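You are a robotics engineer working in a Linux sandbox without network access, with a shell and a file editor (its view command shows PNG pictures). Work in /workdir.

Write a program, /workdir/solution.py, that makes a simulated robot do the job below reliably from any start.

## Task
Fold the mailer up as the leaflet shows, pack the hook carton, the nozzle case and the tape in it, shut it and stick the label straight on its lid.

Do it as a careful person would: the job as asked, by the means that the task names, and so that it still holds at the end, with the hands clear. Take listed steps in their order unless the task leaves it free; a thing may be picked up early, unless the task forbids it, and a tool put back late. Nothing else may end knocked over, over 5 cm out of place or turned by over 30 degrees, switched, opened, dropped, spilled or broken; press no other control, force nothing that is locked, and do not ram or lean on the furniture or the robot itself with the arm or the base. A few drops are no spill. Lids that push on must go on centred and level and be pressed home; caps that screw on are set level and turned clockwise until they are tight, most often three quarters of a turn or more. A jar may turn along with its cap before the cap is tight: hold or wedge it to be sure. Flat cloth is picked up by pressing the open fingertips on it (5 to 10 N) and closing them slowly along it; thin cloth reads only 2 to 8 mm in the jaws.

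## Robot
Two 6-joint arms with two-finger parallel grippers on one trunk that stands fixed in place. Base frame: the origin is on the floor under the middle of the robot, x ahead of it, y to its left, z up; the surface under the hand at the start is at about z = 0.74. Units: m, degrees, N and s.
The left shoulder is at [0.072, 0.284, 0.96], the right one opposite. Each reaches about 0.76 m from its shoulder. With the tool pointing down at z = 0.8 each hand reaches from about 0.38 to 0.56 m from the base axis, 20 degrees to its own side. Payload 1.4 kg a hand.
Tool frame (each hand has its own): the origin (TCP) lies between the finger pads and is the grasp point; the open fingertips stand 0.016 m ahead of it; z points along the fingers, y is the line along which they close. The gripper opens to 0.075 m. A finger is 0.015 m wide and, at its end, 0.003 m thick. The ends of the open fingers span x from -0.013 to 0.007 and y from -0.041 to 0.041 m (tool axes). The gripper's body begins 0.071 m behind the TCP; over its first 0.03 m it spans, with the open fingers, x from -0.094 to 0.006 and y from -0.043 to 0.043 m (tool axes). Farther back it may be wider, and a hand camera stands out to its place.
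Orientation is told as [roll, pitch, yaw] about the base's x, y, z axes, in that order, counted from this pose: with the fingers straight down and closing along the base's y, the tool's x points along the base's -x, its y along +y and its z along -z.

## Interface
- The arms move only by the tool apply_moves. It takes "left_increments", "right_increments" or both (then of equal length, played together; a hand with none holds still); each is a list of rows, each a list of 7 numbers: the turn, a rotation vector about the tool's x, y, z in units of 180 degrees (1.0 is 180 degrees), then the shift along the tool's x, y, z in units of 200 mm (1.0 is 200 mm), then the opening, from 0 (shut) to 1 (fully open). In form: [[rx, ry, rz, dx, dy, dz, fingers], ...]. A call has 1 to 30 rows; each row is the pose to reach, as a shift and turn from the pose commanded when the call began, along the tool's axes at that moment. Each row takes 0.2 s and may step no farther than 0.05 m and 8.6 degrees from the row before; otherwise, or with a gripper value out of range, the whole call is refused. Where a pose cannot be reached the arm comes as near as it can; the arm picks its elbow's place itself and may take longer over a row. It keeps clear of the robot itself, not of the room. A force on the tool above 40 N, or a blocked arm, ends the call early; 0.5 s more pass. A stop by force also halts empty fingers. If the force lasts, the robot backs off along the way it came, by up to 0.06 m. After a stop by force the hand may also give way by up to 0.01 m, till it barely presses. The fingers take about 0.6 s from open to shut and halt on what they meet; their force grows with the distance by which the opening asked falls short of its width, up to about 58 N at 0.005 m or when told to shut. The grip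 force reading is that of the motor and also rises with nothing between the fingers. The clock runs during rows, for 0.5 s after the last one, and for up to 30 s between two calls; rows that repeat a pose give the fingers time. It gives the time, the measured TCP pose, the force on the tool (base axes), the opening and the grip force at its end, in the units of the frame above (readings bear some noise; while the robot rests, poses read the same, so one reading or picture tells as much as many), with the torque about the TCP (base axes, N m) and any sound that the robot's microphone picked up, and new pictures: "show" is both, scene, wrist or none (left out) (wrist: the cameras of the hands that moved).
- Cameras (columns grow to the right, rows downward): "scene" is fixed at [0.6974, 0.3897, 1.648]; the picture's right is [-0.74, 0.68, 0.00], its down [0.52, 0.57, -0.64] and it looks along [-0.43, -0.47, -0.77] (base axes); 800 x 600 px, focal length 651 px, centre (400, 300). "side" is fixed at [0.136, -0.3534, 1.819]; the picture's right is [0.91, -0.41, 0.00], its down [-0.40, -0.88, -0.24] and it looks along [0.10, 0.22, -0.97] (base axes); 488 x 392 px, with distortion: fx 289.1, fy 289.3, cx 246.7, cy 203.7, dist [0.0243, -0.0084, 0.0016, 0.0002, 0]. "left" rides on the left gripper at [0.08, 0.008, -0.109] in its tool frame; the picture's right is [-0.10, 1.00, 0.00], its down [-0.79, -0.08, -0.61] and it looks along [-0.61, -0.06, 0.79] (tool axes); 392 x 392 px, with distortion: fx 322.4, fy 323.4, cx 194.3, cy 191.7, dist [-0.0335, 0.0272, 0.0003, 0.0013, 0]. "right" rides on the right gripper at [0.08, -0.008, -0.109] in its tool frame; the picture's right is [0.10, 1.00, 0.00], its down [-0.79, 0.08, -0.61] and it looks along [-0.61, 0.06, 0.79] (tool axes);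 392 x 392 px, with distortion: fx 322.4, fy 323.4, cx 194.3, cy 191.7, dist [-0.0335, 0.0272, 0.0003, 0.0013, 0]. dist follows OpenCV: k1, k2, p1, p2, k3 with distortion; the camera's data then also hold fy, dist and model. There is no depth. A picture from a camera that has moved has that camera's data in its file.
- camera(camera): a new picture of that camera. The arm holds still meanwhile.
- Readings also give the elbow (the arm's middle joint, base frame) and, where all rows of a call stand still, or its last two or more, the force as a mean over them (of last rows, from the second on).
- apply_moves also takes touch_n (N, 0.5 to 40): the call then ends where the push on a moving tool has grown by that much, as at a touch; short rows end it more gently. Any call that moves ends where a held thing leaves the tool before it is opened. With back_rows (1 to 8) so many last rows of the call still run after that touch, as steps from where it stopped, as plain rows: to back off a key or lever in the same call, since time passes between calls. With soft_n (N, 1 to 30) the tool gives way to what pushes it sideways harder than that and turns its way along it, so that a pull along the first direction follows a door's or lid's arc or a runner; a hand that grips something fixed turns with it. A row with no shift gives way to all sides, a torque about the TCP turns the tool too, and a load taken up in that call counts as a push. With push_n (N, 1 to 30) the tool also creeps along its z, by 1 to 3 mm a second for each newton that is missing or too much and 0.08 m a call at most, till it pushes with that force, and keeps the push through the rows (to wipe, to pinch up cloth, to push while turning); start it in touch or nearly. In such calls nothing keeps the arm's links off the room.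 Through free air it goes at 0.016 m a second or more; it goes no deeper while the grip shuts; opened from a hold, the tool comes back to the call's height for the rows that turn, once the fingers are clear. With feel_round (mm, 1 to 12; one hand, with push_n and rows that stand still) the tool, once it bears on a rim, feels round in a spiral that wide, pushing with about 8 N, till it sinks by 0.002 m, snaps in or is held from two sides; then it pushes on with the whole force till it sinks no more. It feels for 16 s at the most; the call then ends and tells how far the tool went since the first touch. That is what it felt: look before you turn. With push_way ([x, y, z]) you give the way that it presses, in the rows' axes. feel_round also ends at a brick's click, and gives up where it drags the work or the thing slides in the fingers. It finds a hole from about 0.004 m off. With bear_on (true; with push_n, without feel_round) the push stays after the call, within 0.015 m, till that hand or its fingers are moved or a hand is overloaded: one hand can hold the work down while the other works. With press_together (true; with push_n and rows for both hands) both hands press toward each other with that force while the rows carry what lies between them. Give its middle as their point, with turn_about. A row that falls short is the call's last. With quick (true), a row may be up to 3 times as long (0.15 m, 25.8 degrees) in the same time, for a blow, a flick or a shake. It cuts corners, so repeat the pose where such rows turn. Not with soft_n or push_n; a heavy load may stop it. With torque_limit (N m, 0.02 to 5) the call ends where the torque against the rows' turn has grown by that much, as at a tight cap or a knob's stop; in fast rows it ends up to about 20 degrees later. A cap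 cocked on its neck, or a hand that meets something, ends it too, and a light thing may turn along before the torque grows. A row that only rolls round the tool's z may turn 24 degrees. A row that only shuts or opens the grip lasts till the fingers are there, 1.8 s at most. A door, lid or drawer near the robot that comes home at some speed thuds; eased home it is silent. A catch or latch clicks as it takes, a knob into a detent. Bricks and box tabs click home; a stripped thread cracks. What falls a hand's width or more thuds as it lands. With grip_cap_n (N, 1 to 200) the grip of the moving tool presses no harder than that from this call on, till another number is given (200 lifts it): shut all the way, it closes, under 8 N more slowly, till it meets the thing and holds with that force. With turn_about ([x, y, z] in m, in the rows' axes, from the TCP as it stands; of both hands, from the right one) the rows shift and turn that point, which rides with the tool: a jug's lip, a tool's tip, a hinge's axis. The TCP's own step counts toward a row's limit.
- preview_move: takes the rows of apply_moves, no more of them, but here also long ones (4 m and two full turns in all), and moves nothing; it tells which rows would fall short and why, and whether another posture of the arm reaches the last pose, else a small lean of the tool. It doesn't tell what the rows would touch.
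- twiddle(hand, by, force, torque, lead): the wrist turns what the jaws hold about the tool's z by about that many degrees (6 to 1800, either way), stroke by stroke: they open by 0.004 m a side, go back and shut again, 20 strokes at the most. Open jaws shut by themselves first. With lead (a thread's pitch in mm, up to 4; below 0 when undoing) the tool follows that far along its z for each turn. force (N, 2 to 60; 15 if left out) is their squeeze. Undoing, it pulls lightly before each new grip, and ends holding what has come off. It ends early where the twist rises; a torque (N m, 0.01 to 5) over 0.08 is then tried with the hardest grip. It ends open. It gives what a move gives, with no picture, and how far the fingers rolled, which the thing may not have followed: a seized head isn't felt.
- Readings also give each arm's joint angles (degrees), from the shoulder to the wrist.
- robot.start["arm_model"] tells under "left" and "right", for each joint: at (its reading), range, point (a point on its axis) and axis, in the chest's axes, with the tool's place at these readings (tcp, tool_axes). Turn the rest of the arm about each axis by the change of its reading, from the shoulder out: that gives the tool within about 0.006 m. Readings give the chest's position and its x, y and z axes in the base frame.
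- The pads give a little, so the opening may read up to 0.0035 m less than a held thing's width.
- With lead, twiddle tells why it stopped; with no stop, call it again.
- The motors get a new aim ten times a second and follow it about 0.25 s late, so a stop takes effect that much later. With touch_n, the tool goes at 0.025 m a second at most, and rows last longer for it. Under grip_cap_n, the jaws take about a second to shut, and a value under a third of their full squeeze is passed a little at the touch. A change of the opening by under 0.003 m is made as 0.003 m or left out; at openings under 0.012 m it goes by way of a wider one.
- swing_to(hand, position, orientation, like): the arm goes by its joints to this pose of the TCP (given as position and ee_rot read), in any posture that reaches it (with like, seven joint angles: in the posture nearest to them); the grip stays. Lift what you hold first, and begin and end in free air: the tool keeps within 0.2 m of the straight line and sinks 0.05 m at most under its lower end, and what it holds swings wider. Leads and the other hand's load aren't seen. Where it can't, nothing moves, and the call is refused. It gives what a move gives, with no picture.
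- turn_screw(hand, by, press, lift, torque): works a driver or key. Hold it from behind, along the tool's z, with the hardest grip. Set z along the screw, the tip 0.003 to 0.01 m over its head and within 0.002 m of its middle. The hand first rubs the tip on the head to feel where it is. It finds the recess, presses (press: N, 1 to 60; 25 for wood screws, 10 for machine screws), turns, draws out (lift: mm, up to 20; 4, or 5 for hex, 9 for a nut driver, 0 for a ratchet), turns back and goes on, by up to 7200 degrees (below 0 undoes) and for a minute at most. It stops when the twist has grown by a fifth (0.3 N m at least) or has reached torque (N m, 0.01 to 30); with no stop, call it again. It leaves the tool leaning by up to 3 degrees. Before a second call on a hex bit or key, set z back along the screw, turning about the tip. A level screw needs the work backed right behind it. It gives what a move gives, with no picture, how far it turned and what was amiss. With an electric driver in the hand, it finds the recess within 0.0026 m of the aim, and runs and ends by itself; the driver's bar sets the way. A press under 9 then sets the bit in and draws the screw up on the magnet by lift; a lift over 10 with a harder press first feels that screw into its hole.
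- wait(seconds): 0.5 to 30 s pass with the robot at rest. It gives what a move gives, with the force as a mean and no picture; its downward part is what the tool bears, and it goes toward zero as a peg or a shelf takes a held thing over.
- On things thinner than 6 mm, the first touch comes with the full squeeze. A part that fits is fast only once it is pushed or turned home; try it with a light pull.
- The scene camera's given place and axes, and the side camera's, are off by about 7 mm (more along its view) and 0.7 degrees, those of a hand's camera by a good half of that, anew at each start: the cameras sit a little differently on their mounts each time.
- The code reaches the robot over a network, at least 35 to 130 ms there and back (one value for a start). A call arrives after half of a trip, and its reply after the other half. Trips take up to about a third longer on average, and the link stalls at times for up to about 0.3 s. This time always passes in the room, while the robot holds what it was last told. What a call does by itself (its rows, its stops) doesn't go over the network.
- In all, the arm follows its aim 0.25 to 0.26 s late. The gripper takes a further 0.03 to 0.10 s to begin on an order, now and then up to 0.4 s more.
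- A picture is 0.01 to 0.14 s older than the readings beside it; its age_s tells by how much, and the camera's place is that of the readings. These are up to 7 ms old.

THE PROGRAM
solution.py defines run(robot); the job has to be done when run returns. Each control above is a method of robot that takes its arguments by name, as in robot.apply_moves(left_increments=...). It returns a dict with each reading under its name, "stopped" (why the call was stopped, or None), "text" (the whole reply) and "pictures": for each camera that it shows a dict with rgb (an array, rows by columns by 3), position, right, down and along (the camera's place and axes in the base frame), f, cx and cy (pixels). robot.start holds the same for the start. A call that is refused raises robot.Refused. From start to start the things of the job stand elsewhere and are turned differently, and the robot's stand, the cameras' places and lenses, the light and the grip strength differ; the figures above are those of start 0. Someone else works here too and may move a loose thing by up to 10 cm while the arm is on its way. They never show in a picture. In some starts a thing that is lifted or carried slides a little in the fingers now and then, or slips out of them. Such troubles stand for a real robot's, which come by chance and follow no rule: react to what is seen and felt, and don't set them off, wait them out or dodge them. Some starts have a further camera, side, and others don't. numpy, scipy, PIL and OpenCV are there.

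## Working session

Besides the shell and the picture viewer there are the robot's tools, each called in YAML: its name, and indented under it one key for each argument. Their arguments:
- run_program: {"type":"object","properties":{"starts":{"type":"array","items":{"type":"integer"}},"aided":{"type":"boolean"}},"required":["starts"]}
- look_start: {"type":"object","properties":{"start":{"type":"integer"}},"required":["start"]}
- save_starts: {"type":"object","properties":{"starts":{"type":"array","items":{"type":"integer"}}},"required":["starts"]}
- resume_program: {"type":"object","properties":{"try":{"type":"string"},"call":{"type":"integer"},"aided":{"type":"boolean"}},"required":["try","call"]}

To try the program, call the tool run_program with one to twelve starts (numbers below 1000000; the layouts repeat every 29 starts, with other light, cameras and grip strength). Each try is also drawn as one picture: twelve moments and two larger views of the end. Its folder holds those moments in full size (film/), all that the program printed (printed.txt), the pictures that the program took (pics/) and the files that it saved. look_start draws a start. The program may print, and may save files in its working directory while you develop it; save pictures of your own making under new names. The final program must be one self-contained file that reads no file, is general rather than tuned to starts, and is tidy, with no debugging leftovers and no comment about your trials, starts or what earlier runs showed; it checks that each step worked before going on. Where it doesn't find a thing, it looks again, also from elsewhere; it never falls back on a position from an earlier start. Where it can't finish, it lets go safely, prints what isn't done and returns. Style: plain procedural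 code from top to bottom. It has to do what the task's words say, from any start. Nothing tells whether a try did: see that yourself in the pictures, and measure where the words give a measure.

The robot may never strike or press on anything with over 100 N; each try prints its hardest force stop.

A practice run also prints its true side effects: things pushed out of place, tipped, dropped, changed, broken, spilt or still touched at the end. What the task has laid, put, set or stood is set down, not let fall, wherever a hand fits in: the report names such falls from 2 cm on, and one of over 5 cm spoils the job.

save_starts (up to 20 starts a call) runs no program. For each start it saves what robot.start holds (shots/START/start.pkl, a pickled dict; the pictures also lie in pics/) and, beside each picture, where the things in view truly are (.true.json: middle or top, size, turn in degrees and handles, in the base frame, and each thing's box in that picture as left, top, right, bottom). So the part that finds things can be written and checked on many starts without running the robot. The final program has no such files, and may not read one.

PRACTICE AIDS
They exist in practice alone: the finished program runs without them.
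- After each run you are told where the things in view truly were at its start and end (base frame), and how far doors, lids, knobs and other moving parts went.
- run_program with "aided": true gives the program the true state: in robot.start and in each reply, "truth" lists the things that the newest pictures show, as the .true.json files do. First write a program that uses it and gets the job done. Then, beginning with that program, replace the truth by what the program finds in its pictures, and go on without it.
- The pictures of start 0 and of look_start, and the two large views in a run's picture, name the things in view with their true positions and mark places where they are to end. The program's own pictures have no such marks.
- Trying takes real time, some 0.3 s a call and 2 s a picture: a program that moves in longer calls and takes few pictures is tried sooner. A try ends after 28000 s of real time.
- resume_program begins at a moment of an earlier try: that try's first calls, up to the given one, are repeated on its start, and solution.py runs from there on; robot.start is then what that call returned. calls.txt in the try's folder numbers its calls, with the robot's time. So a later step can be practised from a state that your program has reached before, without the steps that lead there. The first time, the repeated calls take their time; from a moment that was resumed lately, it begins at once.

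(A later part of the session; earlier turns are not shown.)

```bash
cd /workdir && cat src/d_model.py src/d_see.py src/d_spot.py
```

```text
# ---------------------------------------------------------------- the mailer as hinged panels

def both_sides(half):
    return half + [(u, -v) for u, v in half[::-1]]


# Each panel: the one it hangs on, the way from its crease to its end, how far out that crease lies, and its
# outline in the flat blank (mm). Side panels are given for the left and mirrored.
MIDDLE_PANELS = {
    "front": ("base", (-1, 0), 54, both_sides([(-54, 90), (-118.5, 90), (-118.5, 10), (-113, 8.5), (-109.5, 4)])),
    "back": ("base", (1, 0), 54, both_sides([(54, 90), (118.5, 90)])),
    "lid": ("back", (1, 0), 118.5, both_sides([(118.5, 82.5), (223, 82.5)])),
    "flap": ("lid", (1, 0), 223, both_sides([(223, 77.5), (263, 77.5), (272.6, 74.4), (279.5, 67.4), (282.8, 58)]))}
SIDE_PANELS = {
    "front ear": ("front", 90, [(-116.5, 90), (-114.8, 115.3), (-100.6, 139.5), (-60, 139.5), (-56, 90)]),
    "back ear": ("back", 90, [(56, 90), (60, 139.5), (100.6, 139.5), (114.8, 115.3), (116.5, 90)]),
    "wing": ("lid", 82.5, [(120, 82.5), (127.4, 102.8), (135.4, 113.6), (148.6, 126.4), (165.3, 138), (196.8, 138),
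                           (217, 82.5)]),
    "outer": ("base", 93.3, [(-55.1, 93.3), (-55.1, 158.4), (55.1, 158.4), (55.1, 93.3)]),
    "top": ("outer", 158.4, [(-51.2, 158.4), (-51.2, 165.1), (51.2, 165.1), (51.2, 158.4)]),
    "inner": ("top", 165.1, [(-51, 165.1), (-47.8, 227.3), (47.8, 227.3), (51, 165.1)])}
PANELS = {"base": (None, None, 0, both_sides([(-54, 93.3), (54, 93.3)])), **MIDDLE_PANELS}
for _hand in HANDS:
    for _name, (_parent, _crease, _outline) in SIDE_PANELS.items():
        PANELS[_hand + " " + _name] = (_parent if _parent in PANELS else _hand + " " + _parent, (0, SIGN[_hand]),
                                       _crease, [(u, v * SIGN[_hand]) for u, v in _outline[::SIGN[_hand]]])


def placings(folds):
    """For each panel the turn and shift (mm) that take it from the flat blank to its place in the mailer's frame."""
    placed = {"base": (np.eye(3), np.zeros(3))}
    for name, (parent, way, crease, _) in list(PANELS.items())[1:]:
        R, p = placed[parent]
        hinge = np.array([way[0] * crease, way[1] * crease, 1.5])
        fold = turn([way[1], -way[0], 0], folds.get(name, 0))
        placed[name] = R @ fold, p + R @ (hinge - fold @ hinge)
    return placed


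def grip(panel, folds, uv, slant, opening=0.0):
    """Stop that pinches a left panel at a point of the flat blank.

    Seen on the flat blank, the hand comes from the left, or by the slant from the lid's side.
    """
    R, p = placings(folds)[panel]
    back = R @ [np.sin(np.radians(slant)), np.cos(np.radians(slant)), 0]
    return R @ np.r_[uv, 1.5] + p, np.column_stack([np.cross(R[:, 2], back), -R[:, 2], -back]), opening


# ---------------------------------------------------------------- seeing the mailer

HINGES = list(PANELS)[1:]
Edges = namedtuple("Edges", "panel flat pixels out free weight")


def panel_tables():
    """A map of the flat blank that tells the panel at each mm, and points along all panels' outlines."""
    flat, marks = np.full((440, 500), -1, np.int8), []
    for index, (*_, outline) in enumerate(PANELS.values()):
        corners = np.array(outline, float)
        cv2.fillPoly(flat, [np.int32((corners + [130, 250])[:, ::-1] * 16)], index, shift=4)
        sense = np.sign(cv2.contourArea(np.float32(corners), oriented=True))
        for a, b in zip(corners, np.roll(corners, -1, 0)):
            count, along = int(np.linalg.norm(b - a) / 5), unit(b - a)
            marks += [(index, *(a + (b - a) * (k + 0.5) / count), 1.5, sense * along[1], -sense * along[0], 0)
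                      for k in range(count)]
    marks = np.array(marks)
    return flat, np.int32(marks[:, 0]), marks[:, 1:4], marks[:, 4:]


FLAT_MAP, MARK_PANEL, MARK_AT, MARK_OUT = panel_tables()


def panels_at(state):
    """Turn and shift (mm) of each panel, from the mailer's x, y, z, roll, pitch and yaw and its folds."""
    axes = turn(Z, state[5]) @ turn([state[3], state[4], 0], 1)
    R, p = map(np.array, zip(*placings(dict(zip(HINGES, state[6:]))).values()))
    return axes @ R, p @ axes.T + state[:3] + [0, 0, TABLE * 1000]


def first_hit(panels, eye, targets):
    """For the ray to each target: how far before it the first panel lies (mm), and the target's height over that."""
    R, p = panels
    start, end = np.einsum("pi,pij->pj", eye - p, R)[:, None], (targets - p[:, None]) @ R
    part = (1.5 - start[..., 2]) / (end[..., 2] - start[..., 2] + 1e-9)
    u, v = (np.clip(start[..., k] + part * (end[..., k] - start[..., k]) + shift + 0.5, 0, size - 1).astype(int)
            for k, shift, size in zip((0, 1), (130, 250), FLAT_MAP.shape))
    part = np.where((FLAT_MAP[u, v] == np.arange(len(R))[:, None]) & (part > 0), part, np.inf)
    height = np.abs(end[part.argmin(0), np.arange(len(targets)), 2] - 1.5)
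    return (1 - part.min(0)) * np.linalg.norm(targets - eye, axis=1), height


def block(xs, ys, zs):
    return np.array([(x, y, z) for x in xs for y in ys for z in zs]) / 1000


def robot_mask(view):
    """Where in the picture the arms may hide something."""
    mask = np.zeros(view.rgb.shape[:2], np.uint8)
    for hand, (p, R, opening) in view.hands.items():
        half = opening * 500
        parts = [np.vstack([block((-8, 8), (s * half - s, s * (half + 4)), [17]),
                            block((-38, 8), (s * half - s, s * (half + 13)), [-16]),
                            block((-64, 8), (s * half - s, s * (half + 25)), [-45, -70])]) for s in (1, -1)]
        parts.append(block((-96, 10), (-52, 52), (-105, -60)))
        if hand != view.name:
            parts += [block((-75, -13), (-31, 31), (-205, -100)), block((-10, 98), (-18, 18), (-135, -102))]
            chain = arm_chain(hand, joints(hand, p, R))[0]
            for centre in np.vstack([np.linspace(a, b, 6) for a, b in zip(chain, chain[1:])]):
                depth = (centre - view.camera.p) @ view.camera.R[:, 2]
                if depth > 0.08 and view.name not in HANDS:
                    cv2.circle(mask, np.int32(project(view.camera, centre)).tolist(), int(0.048 * view.camera.focal[0] / depth), 1, -1)
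        for part in parts:
            points = part @ R.T + p
            points = points[(points - view.camera.p) @ view.camera.R[:, 2] > 0.01]
            if len(points) > 2:
                cv2.fillConvexPoly(mask, cv2.convexHull(np.int32(project(view.camera, points))), 1)
    return cv2.dilate(mask, np.ones((7, 7) if view.name in HANDS else (5, 5), np.uint8)) > 0


def layers(view):
    """The picture's warmth and brightness, blank where the arms are."""
    smooth = cv2.GaussianBlur(np.float32(view.rgb), (0, 0), 0.7)
    smooth[robot_mask(view)] = np.nan
    return np.dstack([smooth[..., 0] - smooth[..., 2], smooth.mean(-1)])


def card_colour(warm, light):
    return np.clip((warm / (light + 10) - 0.22) / 0.15, 0, 1)


def seen_edges(camera, panels, marks):
    """Those marks that lie on an outline of the card as this camera sees it."""
    panel, eye = MARK_PANEL[marks], camera.p * 1000
    R, p = panels[0][panel], panels[1][panel]
    points, outward = np.einsum("nij,nj->ni", R, MARK_AT[marks]) + p, np.einsum("nij,nj->ni", R, MARK_OUT[marks])
    rays, along = points - eye, np.cross(outward, R[:, :, 2])
    face = -np.sign((outward * rays).sum(1) * (R[:, :, 2] * rays).sum(1))[:, None]
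    points += 1.5 * face * R[:, :, 2]
    aside = np.cross(along, rays)
    aside *= np.sign((aside * (outward + face * R[:, :, 2])).sum(1, keepdims=True)) / np.linalg.norm(aside, axis=1)[:, None]
    wide = 1 + 2 * np.linalg.norm(rays, axis=1, keepdims=True) / camera.focal[0]
    before, height = first_hit(panels, eye, np.vstack([points - aside, points + 2.5 * aside, points - wide * aside]))
    (inside, outside, farther), (own, gap, _) = before.reshape(3, -1), height.reshape(3, -1)
    free = np.isinf(outside)
    pixels = project(camera, points / 1000)
    step = project(camera, (points + along) / 1000) - pixels
    length = np.linalg.norm(step, axis=1) + 1e-9
    out = np.c_[-step[:, 1], step[:, 0]] / length[:, None]
    out *= np.sign(((project(camera, (points + aside) / 1000) - pixels) * out).sum(1, keepdims=True))
    keep = ((inside < 0) | (own < 2.6)) & (free | (outside < 0) & (gap > 5))
    keep &= np.isfinite(farther) & (rays @ camera.R[:, 2] > 40)
    edges = Edges(panel, MARK_AT[marks] + 1.5 * face * Z, pixels, out, free, np.minimum(1, length * 1.5))
    return Edges(*(field[keep] for field in edges))


def find_edges(picture, edges, span):
    """Search across each edge for so many pixels: where the card ends, and how clearly (0 to 1; nan where hidden)."""
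    if not len(edges.pixels):
        return np.zeros(0), np.zeros(0)
    offsets, along = np.arange(-span - 3, span + 3.01, 0.5), edges.out[:, ::-1] * [-1, 1]
    line = edges.pixels[:, None] + offsets[:, None] * edges.out[:, None]
    warm, light = np.mean([cv2.remap(picture, np.float32(line + k * along[:, None]), None, cv2.INTER_LINEAR,
                                     borderValue=(np.nan,) * 4) for k in (-1.5, 0, 1.5)], 0).transpose(2, 0, 1)
    card = card_colour(warm, light)
    ending = (warm[:, 4:-8] - warm[:, 8:-4]) / (0.14 * light[:, :-12] + 5) * card[:, :-12] * (1 - 0.7 * card[:, 12:])
    shading = np.abs(np.log((light[:, 4:-8] + 10) / (light[:, 8:-4] + 10))) / 0.1 * card[:, :-12] * card[:, 12:]
    response = np.maximum(ending, np.tanh(shading / 1.5) * np.where(edges.free, 0.6, 1)[:, None])
    hidden = np.isnan(response[:, len(offsets) // 2 - 6])
    shift, strength = peak(np.nan_to_num(response) * (1 - 0.2 * (offsets[6:-6] / span) ** 2), offsets[6:-6])
    return shift, np.where(hidden, np.nan, np.clip(strength, 0, 1))


def agreement(cameras, pictures, state, marks, span=2):
    """How many of the marks' edges the pictures show, less a share of those that they ought to show."""
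    panels, total = panels_at(state), 0
    for camera, picture in zip(cameras, pictures):
        edges = seen_edges(camera, panels, marks)
        total += np.nansum(edges.weight * (find_edges(picture, edges, span)[1] - np.where(edges.free, 0.45, 0.35)))
    return total


def fit_mailer(views, guess, doubt):
    """The mailer's state that puts its edges on those in the pictures, from a guess and its doubt.

    Each camera may be a little off. Gives the state and the share of its outline that was found.
    """
    pictures, count, marks = [layers(view) for view in views], len(guess), np.arange(len(MARK_AT))
    sizes = np.concatenate([doubt] + [[2] * 3 + [0.5] * 3 if view.name in HANDS else [1] * 3 + [0.03] * 3 for view in views])
    x = np.zeros(len(sizes))

    def cameras(x):
        return [nudged(view.camera, change) for view, change in zip(views, x[count:].reshape(-1, 6))]

    def settle(x, reach):
        panels, matches, shares = panels_at(guess + x[:count]), [], np.zeros(2)
        for camera, picture in zip(cameras(x), pictures):
            edges = seen_edges(camera, panels, marks)
            scale = camera.focal[0] / max(200, np.linalg.norm(panels[1][0] - camera.p * 1000))
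            span = max(2, round(reach * scale))
            shift, strength = find_edges(picture, edges, span)
            use = (strength > 0.4) & (edges.free | (reach < 7))
            noise = np.hypot(0.4, np.where(edges.free, 0.5, 1.2) * scale) + (span - 2) / 4
            matches.append((edges.panel[use], edges.flat[use], (edges.pixels + shift[:, None] * edges.out)[use],
                            (edges.out * (np.sqrt(strength * edges.weight) / noise)[:, None])[use]))
            shares += (edges.free & use).sum(), (edges.free & ~np.isnan(strength)).sum()

        def misses(x):
            R, p = panels_at(guess + x[:count])
            return np.concatenate([
                ((project(camera, (np.einsum("nij,nj->ni", R[panel], flat) + p[panel]) / 1000) - found) * out).sum(1)
                for camera, (panel, flat, found, out) in zip(cameras(x), matches)])

        return robust_steps(misses, x, np.diag(4 / sizes ** 2), 1.0, 2)[0], shares[0] / max(shares[1], 40)

    def scan(x, hinge):
        index, below = 6 + HINGES.index(hinge), {hinge}
        for name, (parent, *_) in PANELS.items():
            below |= {name} if parent in below else set()
        moved = marks[np.isin(MARK_PANEL, [list(PANELS).index(name) for name in below])]
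        changes = np.r_[-108:-20:4, -20:20:1 if hinge in ("back", "lid") else 2, 20:109:4]
        changes = changes[np.abs(guess[index] + changes - 45) < 75]
        moved, views_now, trial = moved[::1 + len(moved) // 150], cameras(x), np.tile(x, (len(changes), 1))
        trial[:, index] = changes
        merit = [agreement(views_now, pictures, guess + row[:count], moved) for row in trial]
        return trial[np.argmax(merit - 12 * changes ** 2 / (changes ** 2 + 400))]

    for reach in (24, 16, 10, 6, 4):
        x, share = settle(x, reach)
    for hinge in HINGES:
        if doubt[6 + HINGES.index(hinge)] > 4:
            x = scan(x, hinge)
    for reach in (5, 3, 2, 2):
        x, share = settle(x, reach)
    return guess + x[:count], share


def search_mailer(views, state):
    """The state shifted and turned to where most of the mailer lies on card in the pictures."""
    R, p = (part[MARK_PANEL] for part in panels_at(state))
    origin = np.r_[state[:2], 0]
    points = (np.einsum("nij,nj->ni", R, MARK_AT - 5 * MARK_OUT) + p - origin)[::5]
    shifts = np.array([(x, y, 0) for x in range(-128, 129, 8) for y in range(-128, 129, 8)])
    cards, best = [np.nan_to_num(card_colour(*layers(view).transpose(2, 0, 1)), nan=0.5) for view in views], (0, state)
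    for yaw in range(-40, 41, 5):
        moved = (points @ turn(Z, yaw).T + shifts[:, None] + origin) / 1000
        score = sum(cv2.remap(card, np.float32(project(view.camera, moved)), None, cv2.INTER_NEAREST, borderValue=0.5).mean(1)
                    for view, card in zip(views, cards))
        if score.max() > best[0]:
            best = score.max(), state + np.r_[shifts[score.argmax()], 0, 0, yaw, np.zeros(len(HINGES))]
    return best[1]


VIEWPOINTS = {"side": ((-30, 165, 140), stance(-60, 5, 22), 75), "front": ((-70, 72, 160), stance(0, 28, 0), 75),
              "above": ((-25, 45, 150), stance(-90, 5, 8), 75), "lid": ((0, 85, 150), stance(-90, 5, -8), 75)}


def locate(*hands, worked=(), viewpoint="side"):
    """Bring these hands' cameras to the mailer and measure its pose and folds. Gives the views by name.

    Worked holds the folds that were just made, with the angles that they should have.
    """
    S.folds.update(worked)
    doubt = np.r_[10, 10, 0.7, 1, 1, 4, [0.1 if hinge in S.locked else 8 if hinge in worked else
                                         3 if abs(S.folds[hinge]) > 4 else 1 for hinge in HINGES]]
    for _ in range(3):
        if hands:
            travel({hand: at(hand, *VIEWPOINTS[viewpoint]) for hand in hands})
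        views = [look(name) for name in (*S.fixed, *HANDS)]
        guess = np.r_[S.pose[:2] * 1000, 0, 0, 0, S.pose[2], [S.folds[hinge] for hinge in HINGES]]
        state, share = fit_mailer(views, guess, doubt)
        if share < 0.75:
            print("wide search, share %.2f" % share)  #dev
            wide = fit_mailer(views, search_mailer(views, guess), np.where(doubt == 3, 8, doubt))
            state, share = max((state, share), wide, key=lambda fit: fit[1])
        S.share, S.state = share, state  #dev
        if share > 0.55:
            S.pose, S.folds = np.r_[state[:2] / 1000, state[5]], dict(zip(HINGES, state[6:]))
            if np.linalg.norm(state[:2] - guess[:2]) < 45:
                return {view.name: view for view in views}
    raise Failed("the mailer is not seen as it should be")


# ---------------------------------------------------------------- seeing the other things

def patch(u0, u1, v0, v1):
    return np.array([(u0, v0), (u1, v0), (u1, v1), (u0, v1)], float)


def disc(radius):
    return radius * np.array([turn(Z, angle)[:2, 0] for angle in range(0, 360, 15)])


FEEDER = 75  # height of the label on it, mm
LABEL = patch(-45.5, 45.5, -50, 50)
# For each thing the height of its top (mm), the yaws to try, and for each shade the patches that it covers or shuns.
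LOOKS = {
    "label": (FEEDER, range(-60, 61, 3), {"white": [(LABEL * 1.25, -1), (LABEL, 1)],
                                          "dark": [(patch(-15, 95, -58, 58), 1), (LABEL, 0)]}),
    "hook carton": (20, range(0, 360, 5), {"green": [(patch(-44, 44, 3, 30), -0.5), (patch(-37.5, 37.5, 8, 24), 1)],
                                           "white": [(patch(-37.5, 37.5, -24, 8), 1)]}),
    "nozzle case": (20, range(0, 180, 5), {"blue": [(patch(-31, 31, -20, 20), 1), (patch(-25, 25, -14, 14), -1)],
                                           "white": [(patch(-25, 25, -14, 14), 1)]}),
    "tape": (20, [0], {"yellow": [(disc(40), -0.3), (disc(24.5), 1), (disc(15), -1)]})}


def shades(rgb, seen):
    """How far each spot of a top view has each shade, from 0 to 1."""
    (r, g, b), least = rgb.transpose(2, 0, 1), rgb.min(-1)
    ramps = {"green": 7 * (g - np.maximum(r, b)) / (g + 20) - 0.4,
             "blue": 7 * (b - r) / (b + 20) - 1.7,
             "yellow": np.minimum(8 * (np.minimum(r, g) - b) / (g + 20) - 3, g / 60 - 1.2),
             "white": 2 * least / (np.percentile(least[seen], 99.8) + 1) - 0.8,
             "dark": 4 - 5 * rgb.mean(-1) / (np.percentile(rgb[seen], 60) + 1)}
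    return {shade: np.float32(np.clip(ramp, 0, 1) * seen) for shade, ramp in ramps.items()}


def spot(view, name, centre, half, cell):
    """Slide a thing's stencils over a top view. Gives how well they fit at best (0 to 1), and its x, y and yaw there."""
    height, yaws, stencils = LOOKS[name]
    masked = np.dstack([view.rgb, np.uint8(~robot_mask(view)) * 255])
    top, _ = top_view(view._replace(rgb=masked), centre, TABLE + height / 1000, half, cell)
    seen, best = top[..., 3] > 250, (0, None)
    if seen.sum() < 100:
        return best
    shade = shades(top[..., :3], seen)
    for yaw in yaws:
        score = 1
        for colour, patches in stencils.items():
            middle = int(max(np.linalg.norm(outline, axis=1).max() for outline, _ in patches) / 1000 / cell) + 2
            stencil = np.zeros((8 * middle + 4,) * 2, np.float32)
            for outline, weight in patches:
                corners = (outline @ turn(Z, yaw)[:2, :2].T / 1000 / cell + middle) * 4 + 1.5
                cv2.fillPoly(stencil, [np.int32(corners[:, ::-1] * 16)], weight, shift=4)
            stencil = cv2.resize(stencil, None, fx=0.25, fy=0.25, interpolation=cv2.INTER_AREA)
            cover = cv2.filter2D(shade[colour], -1, stencil / stencil[stencil > 0].sum(), borderType=cv2.BORDER_CONSTANT)
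            score = score * np.maximum(cover, 0) ** (1 / len(stencils))
        if score.max() > best[0]:
            index = np.array(np.unravel_index(score.argmax(), score.shape))
            best = (score.max(), np.r_[centre[:2] + (index - len(score) // 2) * cell, yaw])
    return best


def search(name, views=None):
    """Rough x, y and yaw of a thing, from the fixed cameras or else from a hand that looks round."""
    hand, cell, enough = ("left", 0.005, 0.65) if name == "label" else ("right", 0.003, 0.5)
    views, shoulder = views or [look(camera) for camera in S.fixed], np.array([0.06, 0.3 * SIGN[hand], 0.98])
    for heading in (0, 30, -30, 55, None):
        score, pose = max((spot(view, name, np.array([0.58, 0.27 * SIGN[hand]]), 0.42, cell) for view in views),
                          key=lambda found: found[0])
        print("search", name, "%.2f" % score)  #dev
        if score > enough:
            return pose
        if heading is not None:
            R = turn(Z, -SIGN[hand] * heading)
            travel({hand: (shoulder + 0.25 * R[:, 0], R @ DOWN, JAW)})
            views = [look(camera) for camera in (hand, *S.fixed)]
    raise Failed("the %s is not found" % name)


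def fit_label(view, pose, height, held=False):
    """Put the label's edges on those in the picture; of a held label, which slopes, only its far part.

    Gives its x, y and yaw, the height of its far edge (mm) and the share of the edges that was found.
    """
    marks = np.array([(u, 50 * s, 0, 0, s, 0) for u in np.arange(-9 if held else -42, 44, 3) for s in (1, -1)] +
                     [(u, v, 0, np.sign(u), 0, 0) for u in (-45.5, 45.5)[held:] for v in range(-46, 47, 3)])
    white = cv2.GaussianBlur(np.float32(view.rgb).min(-1), (0, 0), 0.7)
    white[robot_mask(view)] = np.nan
    guess, x = np.r_[pose[:2] * 1000, height + TABLE * 1000, pose[2]], np.zeros(5)

    def pixels(x, out, aside=0):
        points = marks[:, None, :3] + out[..., None] * marks[:, None, 3:] + aside * np.cross(marks[:, None, 3:], Z)
        points[..., 2] = held * (10 + x[4]) * (45.5 - points[..., 0]) / 100
        return project(view.camera, (points @ turn(Z, guess[3] + x[3]).T + guess[:3] + x[:3]) / 1000)

    for span in (30, 16, 8, 4, 3)[not held:]:
        offsets = np.arange(-span - 1, span + 6.01, 0.5)
        line = cv2.remap(white, np.float32(pixels(x, offsets)), None, cv2.INTER_LINEAR, borderValue=np.nan)
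        drop = np.nan_to_num(line[:, :-14] - np.max([line[:, 4:-10], line[:, 9:-5], line[:, 14:]], 0))
        shift, strength = peak(drop / np.nanmax(np.append(line, 1)), offsets[2:-12])
        use = strength > 0.15
        if use.sum() < 15:
            return pose, height, 0
        found = pixels(x, shift[:, None])
        along = pixels(x, shift[:, None], 1) - found
        across = along[..., ::-1] * [1, -1] / np.linalg.norm(along, axis=-1, keepdims=True)

        def misses(x):
            return ((pixels(x, np.zeros(1)) - found) * across).sum((1, 2))[use]

        firm = 0.002 * span ** 2
        x = robust_steps(misses, x, np.diag([0.002, 0.002, firm * (1 + 20 * held), 0.01, firm / 2]), span / 4)[0]
    state = guess + x[:4]
    S.slope = x[4]  #dev
    return np.r_[state[:2] / 1000, state[3]], state[2] - TABLE * 1000, (np.abs(misses(x)) < 1).sum() / len(marks)
```

```bash
cd /workdir && cat src/d_z_place.py src/e_walls.py src/f_sides.py
```

```text
# ---------------------------------------------------------------- room on the table

# What the mailer and the hands take up low over the table in each part of the job (u, v in mm).
FOOTPRINTS = {
    "flat": [(-120, -140), (-55, -228), (55, -228), (120, -201), (197, -138), (283, -70), (283, 70), (197, 138),
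             (55, 228), (-55, 228), (-120, 140)],
    "walls": [(-120, -207), (-55, -228), (55, -228), (55, 228), (-55, 228), (-120, 180)],
    "right side": [(-90, -130), (-15, -250), (45, -250), (55, 228), (-55, 228)],
    "left side": [(-180, 215), (-45, 310), (45, 310), (180, 270), (60, -130), (-60, -130)],
    "wings": [(-60, -110), (60, -110), (75, 300), (15, 300), (-180, 110)],
    "box": [(-60, -100), (60, -100), (60, 180), (-180, 180)]}


def free_y(footprint, spots, low, high):
    """The y, near the present one, at which a footprint clears the tray and the feeder at each (x, yaw)."""
    corners = np.array(FOOTPRINTS[footprint]) / 1000
    edge = np.linspace(corners, np.roll(corners, -1, 0), 8).reshape(-1, 2)
    points = np.vstack([edge @ turn(Z, yaw)[:2, :2].T + [x, 0] for x, yaw in spots])

    def merit(y):
        gap = min(-cv2.pointPolygonTest(np.float32(outline), (x, v + y), True) for outline in S.obstacles for x, v in points)
        return min(gap, 0.035) - 0.05 * abs(y - S.pose[1])

    return max(np.arange(low, high + 0.001, 0.005), key=merit)


def note_obstacles(views):
    """Outlines of the tray, in which the things lie in a row, and of the feeder with its label."""
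    goods, label = np.array([search(name, views)[:2] for name in GOODS]), search("label", views)
    row = max((a - b for a in goods for b in goods), key=np.linalg.norm)
    S.obstacles = [patch(*bounds) @ turn(Z, yaw)[:2, :2].T / 1000 + centre for bounds, yaw, centre in (
        ((-130, 130, -65, 65), np.degrees(np.arctan2(row[1], row[0])), goods.mean(0)), ((-46, 96, -60, 60), label[2], label[:2]))]


def drag_blank(goal):
    """Slide the flat blank to a new pose under both hands' fingertips, sideways first, making up for what the arms give."""
    start, axes = S.pose, stance(-90, 5, 15)
    along = {hand: np.clip(370 - 1000 * at(hand, (0, 115, 0), axes)[0][0], -75, 85) for hand in HANDS}
    travel({hand: at(hand, (along[hand], 115, 70), axes) for hand in HANDS})
    move({hand: [at(hand, (along[hand], 115, 14), axes)] for hand in HANDS}, step=0.01)
    bear_down(12, *HANDS)
    landed = {hand: where(hand)[0] - at(hand, (along[hand], 115, 0), axes)[0] for hand in HANDS}
    aside, poses = np.array([start[0], goal[1], start[2]]), []
    for a, b in ((start, aside), (aside, goal)):
        poses += [*np.linspace(a, b, int(np.abs((b - a) / [0.03, 0.03, 6]).max()) + 2)[1:], b]
    for S.pose in poses:
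        ways = {}
        for hand in HANDS:
            p, R, _ = at(hand, (along[hand], 115, 0), axes)
            p = p + landed[hand] + np.clip(aim(hand)[0] - where(hand)[0], -0.02, 0.02)
            ways[hand] = [(np.r_[p[:2], aim(hand)[0][2]], R, 0)]
        move(ways, step=0.01, swing=3)
        bear_down(12, *HANDS)
    rep("dragged")  #dev
    move({hand: [(where(hand)[0], aim(hand)[1], 0), at(hand, (along[hand], 115, 90), axes)] for hand in HANDS}, step=0.015)
    park(*HANDS)


def see_blank():
    """Set the flat blank's rough pose; gives the fixed cameras' views."""
    views = [look(name) for name in S.fixed]
    score, S.pose = find_blank(views)
    if score < 0.4:
        score, S.pose = find_blank(views + [look(hand) for hand in HANDS])
    print("blank %.2f" % score, S.pose * [1000, 1000, 1])  #dev
    if score < 0.4:
        raise Failed("the flat mailer is not found")
    return views


def find_mailer():
    """Bring the blank within easy reach, and use it as the target that calibrates the arms and the cameras."""
    move({hand: [park_pose(hand)] for hand in HANDS}, step=0.045)
    note_obstacles(see_blank())
    for attempt in range(6):
        x = np.clip(S.pose[0], 0.3, 0.35)
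        goal = np.array([x, free_y("flat", [(x, 4)], -0.13, 0.1), 4])
        if attempt < 4 and (np.abs(S.pose - goal) > [0.021, 0.016, 4.5]).any():
            drag_blank(goal)
            see_blank()
            continue
        pose, surveys = S.pose, {hand: survey(hand, S.pose) for hand in HANDS}
        views = see_blank()
        print("sightings", [len(sightings) for sightings, _ in surveys.values()])  #dev
        if (np.abs(S.pose - pose) < [0.008, 0.008, 3]).all() and min(len(sightings) for sightings, _ in surveys.values()) > 3:
            break
    else:
        raise Failed("the mailer is not seen well enough")
    S.pose = calibrate(pose, surveys)
    for view in views:
        camera, _, count = fit_outline(view, S.pose, reach=15)
        if count >= 80:
            S.fixed[view.name] = camera
    note_obstacles([view._replace(camera=S.fixed[view.name]) for view in views])


# ---------------------------------------------------------------- front and back wall

def ear_grip(wall, angle, bend, slant, opening=0.0, back=0.0):
    """Stop that pinches the ear of the front or back wall, the hand slanting toward the wall's upper edge."""
    s = 1 if wall == "back" else -1
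    uv = np.array([92 * s, 113]) + back * turn(Z, -s * slant)[:2, 1]
    return grip("left %s ear" % wall, {wall: angle, "left %s ear" % wall: bend}, uv, s * slant, opening)


def carry(hand, way, **options):
    """Go through (mailer's pose, stop) pairs, taking the mailer along."""
    waypoints = []
    for pose, stop in way:
        S.pose = np.array(pose, float)
        waypoints.append(at(hand, *stop))
    move({hand: waypoints}, **options)


def pinches_card(hand):
    return 0.0008 < S.last[hand + "_opening"] < 0.014


def take_ear(wall, slant):
    """Pry the right ear of a flat wall off the table and pinch it."""
    u = 78 if wall == "back" else -78
    pin = stance(-90, 5 if wall == "back" else 15, 20)
    locate("left")
    hold("left", u, 55, pin)
    for _ in range(3):
        locate("right")
        lift_edge("right", u, 139.5, 49.5)
        point, axes, _ = ear_grip(wall, 0, 45, slant)
        trace("right", [(point + [0, 55, 35], axes, 34), (point + [0, 52, 0], axes, 34)])
        trace("right", [(point, axes, 34)], step=0.015)
        trace("right", [(point, axes, 0)], rest=3)
        rep("ear", "right")  #dev
        if pinches_card("right"):
            trace("left", [((u, 55, 70), pin)])
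            return park("left")
        trace("right", [(point, axes, 34), (point + [0, 52, 10], axes, 34)])
    raise Failed("the %s wall's ear is not caught" % wall)


def raise_back_wall(y):
    """Carry the blank by the ear to where the hand has room, take a new grip and fold the wall well over."""
    trace("right", [ear_grip("back", angle, 50, 0) for angle in (0, 15, 30, 42, 54)], step=0.015)
    carry("right", [((0.35, y, -15), ear_grip("back", 54, 50, 0))], step=0.015)
    pause(2)
    trace("right", [ear_grip("back", 40, 45, 0), ear_grip("back", 26, 34, 0)], step=0.015)
    trace("right", [ear_grip("back", 26, 34, 0, 20)], rest=2)
    locate("left", worked={"back": 23, "right back ear": 28})
    park("left")
    trace("right", [ear_grip("back", 24, 40, 40, 20)])
    trace("right", [ear_grip("back", 24, 40, 40)], rest=3)
    rep("ear", "right")  #dev
    way = [((x, y, yaw), ear_grip("back", angle, bend, 40)) for angle, bend, x, yaw in [
        (40, 48, 0.35, -12), (60, 40, 0.36, -8), (80, 20, 0.38, -4), (100, 0, 0.39, 0), (120, -8, 0.39, 0),
        (135, -12, 0.39, 0), (143, -13, 0.39, 0)]]
    carry("right", way, step=0.015)
    pause(3)
    carry("right", way[:2:-1] + [((0.43, y, 13 + 50 * y), ear_grip("back", 86, 10, 40))], step=0.015)
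    trace("right", [ear_grip("back", 86, 10, 40, 25)], rest=3)
    trace("right", [ear_grip("back", 86, 10, 40, 25, 55)])
    trace("right", [((-5, 195, 115), stance(-20, 12, 18), 55)])
    locate("right", worked={"back": 77, "right back ear": 3, "right wing": -10})
    if S.folds["back"] < 60:
        raise Failed("the back wall does not stand")


def raise_front_wall(y):
    """Fold the front wall over by its ear, stand it upright and hand it to the left hand."""
    way = [((x, y, yaw + 50 * y), ear_grip("front", angle, bend, 45)) for angle, bend, x, yaw in [
        (30, 45, 0.43, 14), (60, 30, 0.41, 14), (80, 15, 0.39, 14), (100, 3, 0.37, 14), (120, -6, 0.35, 18)]]
    carry("right", way, step=0.015)
    pause(5)
    carry("right", [way[-2], ((0.39, y, 0), ear_grip("front", 92, 15, 45))], step=0.015)
    locate("left", worked={"front": 90, "right front ear": 10, "back": 72})
    if S.folds["front"] < 55:
        raise Failed("the front wall does not stand")
    take_front_wall("left")
    let_go("right", 25, 55)
    trace("right", [((-60, 190, 130), stance(0, 3, 25), 25)])


def raise_walls():
    take_ear("back", 0)
    y = free_y("walls", [(0.35, -15), (0.43, 14), (0.35, 18)], -0.11, 0.09)
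    raise_back_wall(y)
    take_ear("front", 45)
    raise_front_wall(y)


# ---------------------------------------------------------------- ears and side walls

def let_go(hand, opening, back):
    """Take the load off, open the jaws so wide and draw them back so far (mm)."""
    p, R = where(hand)
    go(hand, p, R)
    go(hand, p, R, opening / 1000, rest=2, grip_cap_n=200)
    go(hand, p - R[:, 2] * back / 1000, R)


def turned(hand, point, axis, angle):
    """Waypoint that turns the hand about a line of the mailer's frame."""
    origin, frame = frame_of(S.pose)
    centre, spin, (p, R) = origin + frame @ point / 1000, turn(frame @ axis, angle), aim(hand)
    return centre + spin @ (p - centre), spin @ R, S.opening[hand]


def tilt_front_wall(hand, angle):
    move({hand: [turned(hand, [-54, 0, 1.5], Y, angle - S.folds["front"])]}, swing=3)
    S.folds["front"] = angle


def shift_mailer(hand, pose):
    """Slide the mailer, which this hand holds, to a new pose."""
    p, R = where(hand)
    go(hand, p, R)
    spin = turn(Z, pose[2] - S.pose[2])
    go(hand, frame_of(pose)[0] + spin @ (p - frame_of(S.pose)[0]), spin @ R, step=0.015, swing=4)
    S.pose = np.array(pose, float)
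    go(hand, *where(hand))


def take_front_wall(hand):
    angle = S.folds["front"]
    ahead, z = polar(angle, 46.5)
    point, axes = np.array([-54 - ahead, 60, z]), stance(-90, 90 - angle, 26)
    trace(hand, [(point - 60 * axes[:, 2] + [0, 0, 50], axes, 45), (point - 50 * axes[:, 2], axes, 45)])
    trace(hand, [(point, axes, 45)], step=0.02)
    trace(hand, [(point, axes, 0)], rest=3)
    if not pinches_card(hand):
        raise Failed("the front wall is not caught")


def insist(hand, stop, most=30):
    """Make up for what the arm gives under a springy load at this stop."""
    for _ in range(2):
        extra = -lag(hand)
        trace(hand, [(stop[0] + extra * min(1, most / np.linalg.norm(extra)), *stop[1:])], step=0.01)


EAR_STANCES = {"back": {0: (0, 0, 52), 45: (5, 5, 56), 80: (20, 32, 48), 105: (22, 48, 30), 138: (15, 48, 28)},
               "front": {0: (-45, 20, 20), 45: (0, 25, 35), 90: (-15, 28, 35), 138: (-60, 10, 45)}}


def fold_ear(hand, wall, peak):
    """Push an ear round from behind with the shut fingertips, so far that it springs back to square.

    They slide toward the ear's end meanwhile, so that their friction keeps the wall drawn upright.
    """
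    def stop(bend, along, off=5):
        R, p = placings({wall: upright, "left %s ear" % wall: bend})["left %s ear" % wall]
        stances = EAR_STANCES[wall]
        angles = [np.interp(bend, list(stances), column) for column in zip(*stances.values())]
        return R @ [85 if wall == "back" else -83, 90 + along, -off] + p, stance(*angles), 0

    upright = S.folds[wall] if wall == "front" else (S.folds[wall] + 85) / 2
    first = min(S.folds["%s %s ear" % (hand, wall)], 60)
    point, axes, _ = stop(first, 30, off=22)
    trace(hand, [(point + [0, 40, 70], axes), (point + [0, 35, 5], axes), (point, axes)])
    way = [stop(bend, np.interp(bend, [0, 70, peak], [32, 28, 40])) for bend in np.linspace(first, peak, 10)]
    trace(hand, way, step=0.015)
    insist(hand, way[-1])
    pause(3)
    trace(hand, [stop(125, 43), stop(105, 48), stop(90, 52), stop(70, 45, off=14)], step=0.015)
    point, axes, _ = stop(70, 45, off=14)
    trace(hand, [(point + [0, 45, 60], axes)])


LOCKED_SIDE = {"outer": 89.6, "top": 81, "inner": 98.5, "front ear": 89.5, "back ear": 89.5}


def on_inner_wall(outer, roll, along, u=0.0):
    """Point on the outer face of the left inner wall, so far from its crease."""
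    R, p = placings({"left outer": outer, "left top": roll / 2, "left inner": roll / 2})["left inner"]
    return R @ [u, 165.1 + along, 0] + p


def leaning(out, ahead):
    """Axes of a tool that points ahead and keeps its pads level along u."""
    return turn(X, -out) @ stance(0, ahead)


def raise_side(hand):
    """Take the flat side panel up by its cut edge and crease its outer wall, which springs half way back."""
    def edge(out, z):
        return (0, 227.3 + out, z), stance(0, 3, 8), 55, 1

    def face(outer, roll, along, out, ahead, opening):
        return on_inner_wall(outer, roll, along) + [0, 0, floor - 1], leaning(out, ahead), opening, 1

    trace(hand, [((20, 220, 130), stance(0, 3, 25), 55), edge(10, 50)])
    floor = feel_table(hand, edge(10, 0))
    trace(hand, [edge(9, floor - 0.5), edge(-14, floor - 0.5)], step=0.005)
    trace(hand, [face(3, 10, 48, 8, 3, 55), face(8, 20, 48, 12, 3, 55), face(15, 25, 48, 20, 3, 55)], step=0.02)
    trace(hand, [face(30, 30, 48, 35, 10, 55), face(45, 30, 48, 40, 15, 50), face(60, 30, 48, 40, 20, 45),
                 face(75, 30, 48, 40, 25, 45), face(90, 35, 48, 40, 25, 45)], step=0.02)
    trace(hand, [face(60, 20, 48, 40, 20, 45), face(30, 10, 55, 45, 15, 55), face(25, 0, 90, 45, 15, 55)], step=0.02)


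def pinch_ears(hand):
    """Stand the back wall up by its ear, then take both ears of this side where their ends meet.

    A light pinch that slides down them draws the back wall the rest of the way.
    """
    def on_ear(angle, v, opening, back=0):
        R, p = placings({"back": angle})["back"]
        axes = turn(Y, 90 - angle) @ leaning(0, 44)
        return R @ [81, v, 23] + p - back * axes[:, 2], axes, opening

    axes, angle = leaning(0, 40), S.folds["back"]
    trace(hand, [((0, 190, 170), leaning(20, 25), 28), ((-5, 94, 130), leaning(0, 30), 28)])
    if angle < 80:
        trace(hand, [on_ear(angle, 94, 28, 60)])
        trace(hand, [on_ear(angle, 94, 28)], step=0.02)
        trace(hand, [on_ear(angle, 91, 0)], rest=3)
        trace(hand, [on_ear(a, 90, 0) for a in np.linspace(angle, 92, 5)[1:]])
        trace(hand, [on_ear(88, 92, 28)], rest=2)
        locate(worked={"back": 78, hand + " back ear": 78})
    else:
        trace(hand, [((14, 94, 80), axes, 28)])
    trace(hand, [((11, 93, 22), axes, 28)], step=0.015)
    trace(hand, [((11, 90, 22), axes, 0)], rest=6, grip_cap_n=8)
    level = where(hand)[0][2] - (86.5 - S.folds["back"]) / 900
    for _ in range(6):
        missing = where(hand)[0][2] - level
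        if missing < 0.001:
            break
        go(hand, aim(hand)[0] - Z * (missing + 0.001), aim(hand)[1], step=0.004)
    locate(worked={"back": 87, hand + " back ear": 91, hand + " front ear": 91})
    go(hand, *aim(hand), rest=3, grip_cap_n=200)
    lean_on(hand)


def straddle_side(hand):
    """Push the side wall up and over the ears, and open the jaws astride it. Tells whether it stayed upright.

    The inner finger keeps moving inward while the jaws open, or its friction would drag the wall back out.
    """
    def face(outer, roll, along, out, ahead):
        axes = leaning(out, ahead)
        return on_inner_wall(outer, max(roll, bent), along, -10) + 3 * axes[:, 1], axes, 0, -1

    bent = S.folds[hand + " top"] + S.folds[hand + " inner"] - 8
    under = face(np.clip(S.folds[hand + " outer"] - 17, 8, 25), 3, 45, 50, 15)
    trace(hand, [((-10, 240, 110), leaning(40, 15), 0), ((-10, 240, under[0][2] + 2), leaning(50, 15), 0), under])
    trace(hand, [face(25, 8, 45, 50, 15), face(45, 15, 45, 50, 15), face(70, 20, 40, 45, 20), face(90, 35, 35, 35, 28),
                 face(90, 60, 34, 18, 28), face(90, 80, 34, -4, 28)], step=0.02)
    trace(hand, [((-10, v, 77), leaning(-8, 28), opening, -1) for v, opening in np.linspace((57, 10), (41, 70), 7)], rest=1)
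    trace(hand, [((-10, 43, 58), leaning(0, 28), 68, -1)], step=0.008)
    rep("astride", hand)  #dev
    return lag(hand)[1] < 8


def roll_side(hand):
    """Roll the side wall in and squeeze it. A light pinch that slides down then draws the tabs home."""
    axes = leaning(0, 28)
    for _ in range(3):
        if straddle_side(hand):
            break
        trace(hand, [((-10, 110, 130), axes, 68)])
        locate(hand, worked={hand + " outer": 40, hand + " top": 55, hand + " inner": 5})
    else:
        raise Failed("the %s side wall does not stay up" % hand)
    trace(hand, [((-10, 49, 43), axes, 56, -1)], step=0.008)
    trace(hand, [((-8, v, z), axes, opening, -1) for v, z, opening in ((59, 31, 42), (73, 22, 26))], step=0.008)
    S.heard.clear()
    for u, z in ((-8, 24), (0, 18), (-12, 20), (0, 16)):
        trace(hand, [((u, 90, z), axes, 0)], rest=3, grip_cap_n=200)
        rep("squeezed", hand)  #dev
        if pinches_card(hand):
            trace(hand, [((u, 90, z - 2), axes, 0)], rest=3, grip_cap_n=10)
            trace(hand, [((u, 90, 2), axes, 0)], step=0.004)
        if "click" in S.heard:
            locked = {hand + " " + panel: angle for panel, angle in LOCKED_SIDE.items()}
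            S.folds.update(locked, front=89.5, back=89)
            return S.locked.update(locked)
        trace(hand, [((u, 86, 26), axes, 30)], step=0.008)
    raise Failed("the %s side wall does not lock" % hand)


def hold_side(hand):
    """Pinch the finished side wall, the hand leaning well back out of the other one's way."""
    axes = leaning(0, 44)
    trace(hand, [((-5, 90, 20), leaning(0, 28), 24)], rest=2, grip_cap_n=200)
    trace(hand, [((8, 90, 22), axes, 24)])
    trace(hand, [((8, 90, 22), axes, 0)], rest=3)
    lean_on(hand)


def prepare_side(hand):
    """Fold both ears of a side in and take its wall off the table, while the other hand holds the front wall."""
    locate(hand, worked={"front": 81})
    for wall in ("back", "front"):
        ear = "%s %s ear" % (hand, wall)
        for peak in (146, 154, 160):
            fold_ear(hand, wall, peak)
            locate(hand, worked={ear: 79, "back": 65})
            if S.folds[ear] > 67:
                break
        else:
            raise Failed("the %s does not stay in" % ear)
    for _ in range(3):
        raise_side(hand)
        locate(hand, worked={hand + " outer": 43, hand + " top": 6})
        if S.folds[hand + " outer"] > 25:
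            return
    raise Failed("the %s side wall does not come up" % hand)


def prepare_sides():
    tilt_front_wall("left", 82)
    shift_mailer("left", (0.39, free_y("right side", [(0.39, 0)], -0.09, 0.12), 0))
    lean_on("left")
    prepare_side("right")
    shift_mailer("left", (0.39, free_y("left side", [(0.39, 0)], -0.15, 0.06), 0))
    locate("right")
    take_front_wall("right")
    let_go("left", 45, 70)
    lean_on("right")
    prepare_side("left")


def lock_sides():
    tilt_front_wall("right", 90)
    locate("left", worked={"front": 89})
    pinch_ears("left")
    let_go("right", 45, 70)
    locate("right", worked={"front": 87})
    roll_side("right")
    hold_side("right")
    let_go("left", 28, 80)
    locate("left")
    roll_side("left")
    let_go("left", 30, 80)
    park("left")
    shift_mailer("right", (0.39, free_y("box", [(0.39, 0)], -0.01, 0.04), 0))
    let_go("right", 30, 80)
    locate("right")
    park("right")
```

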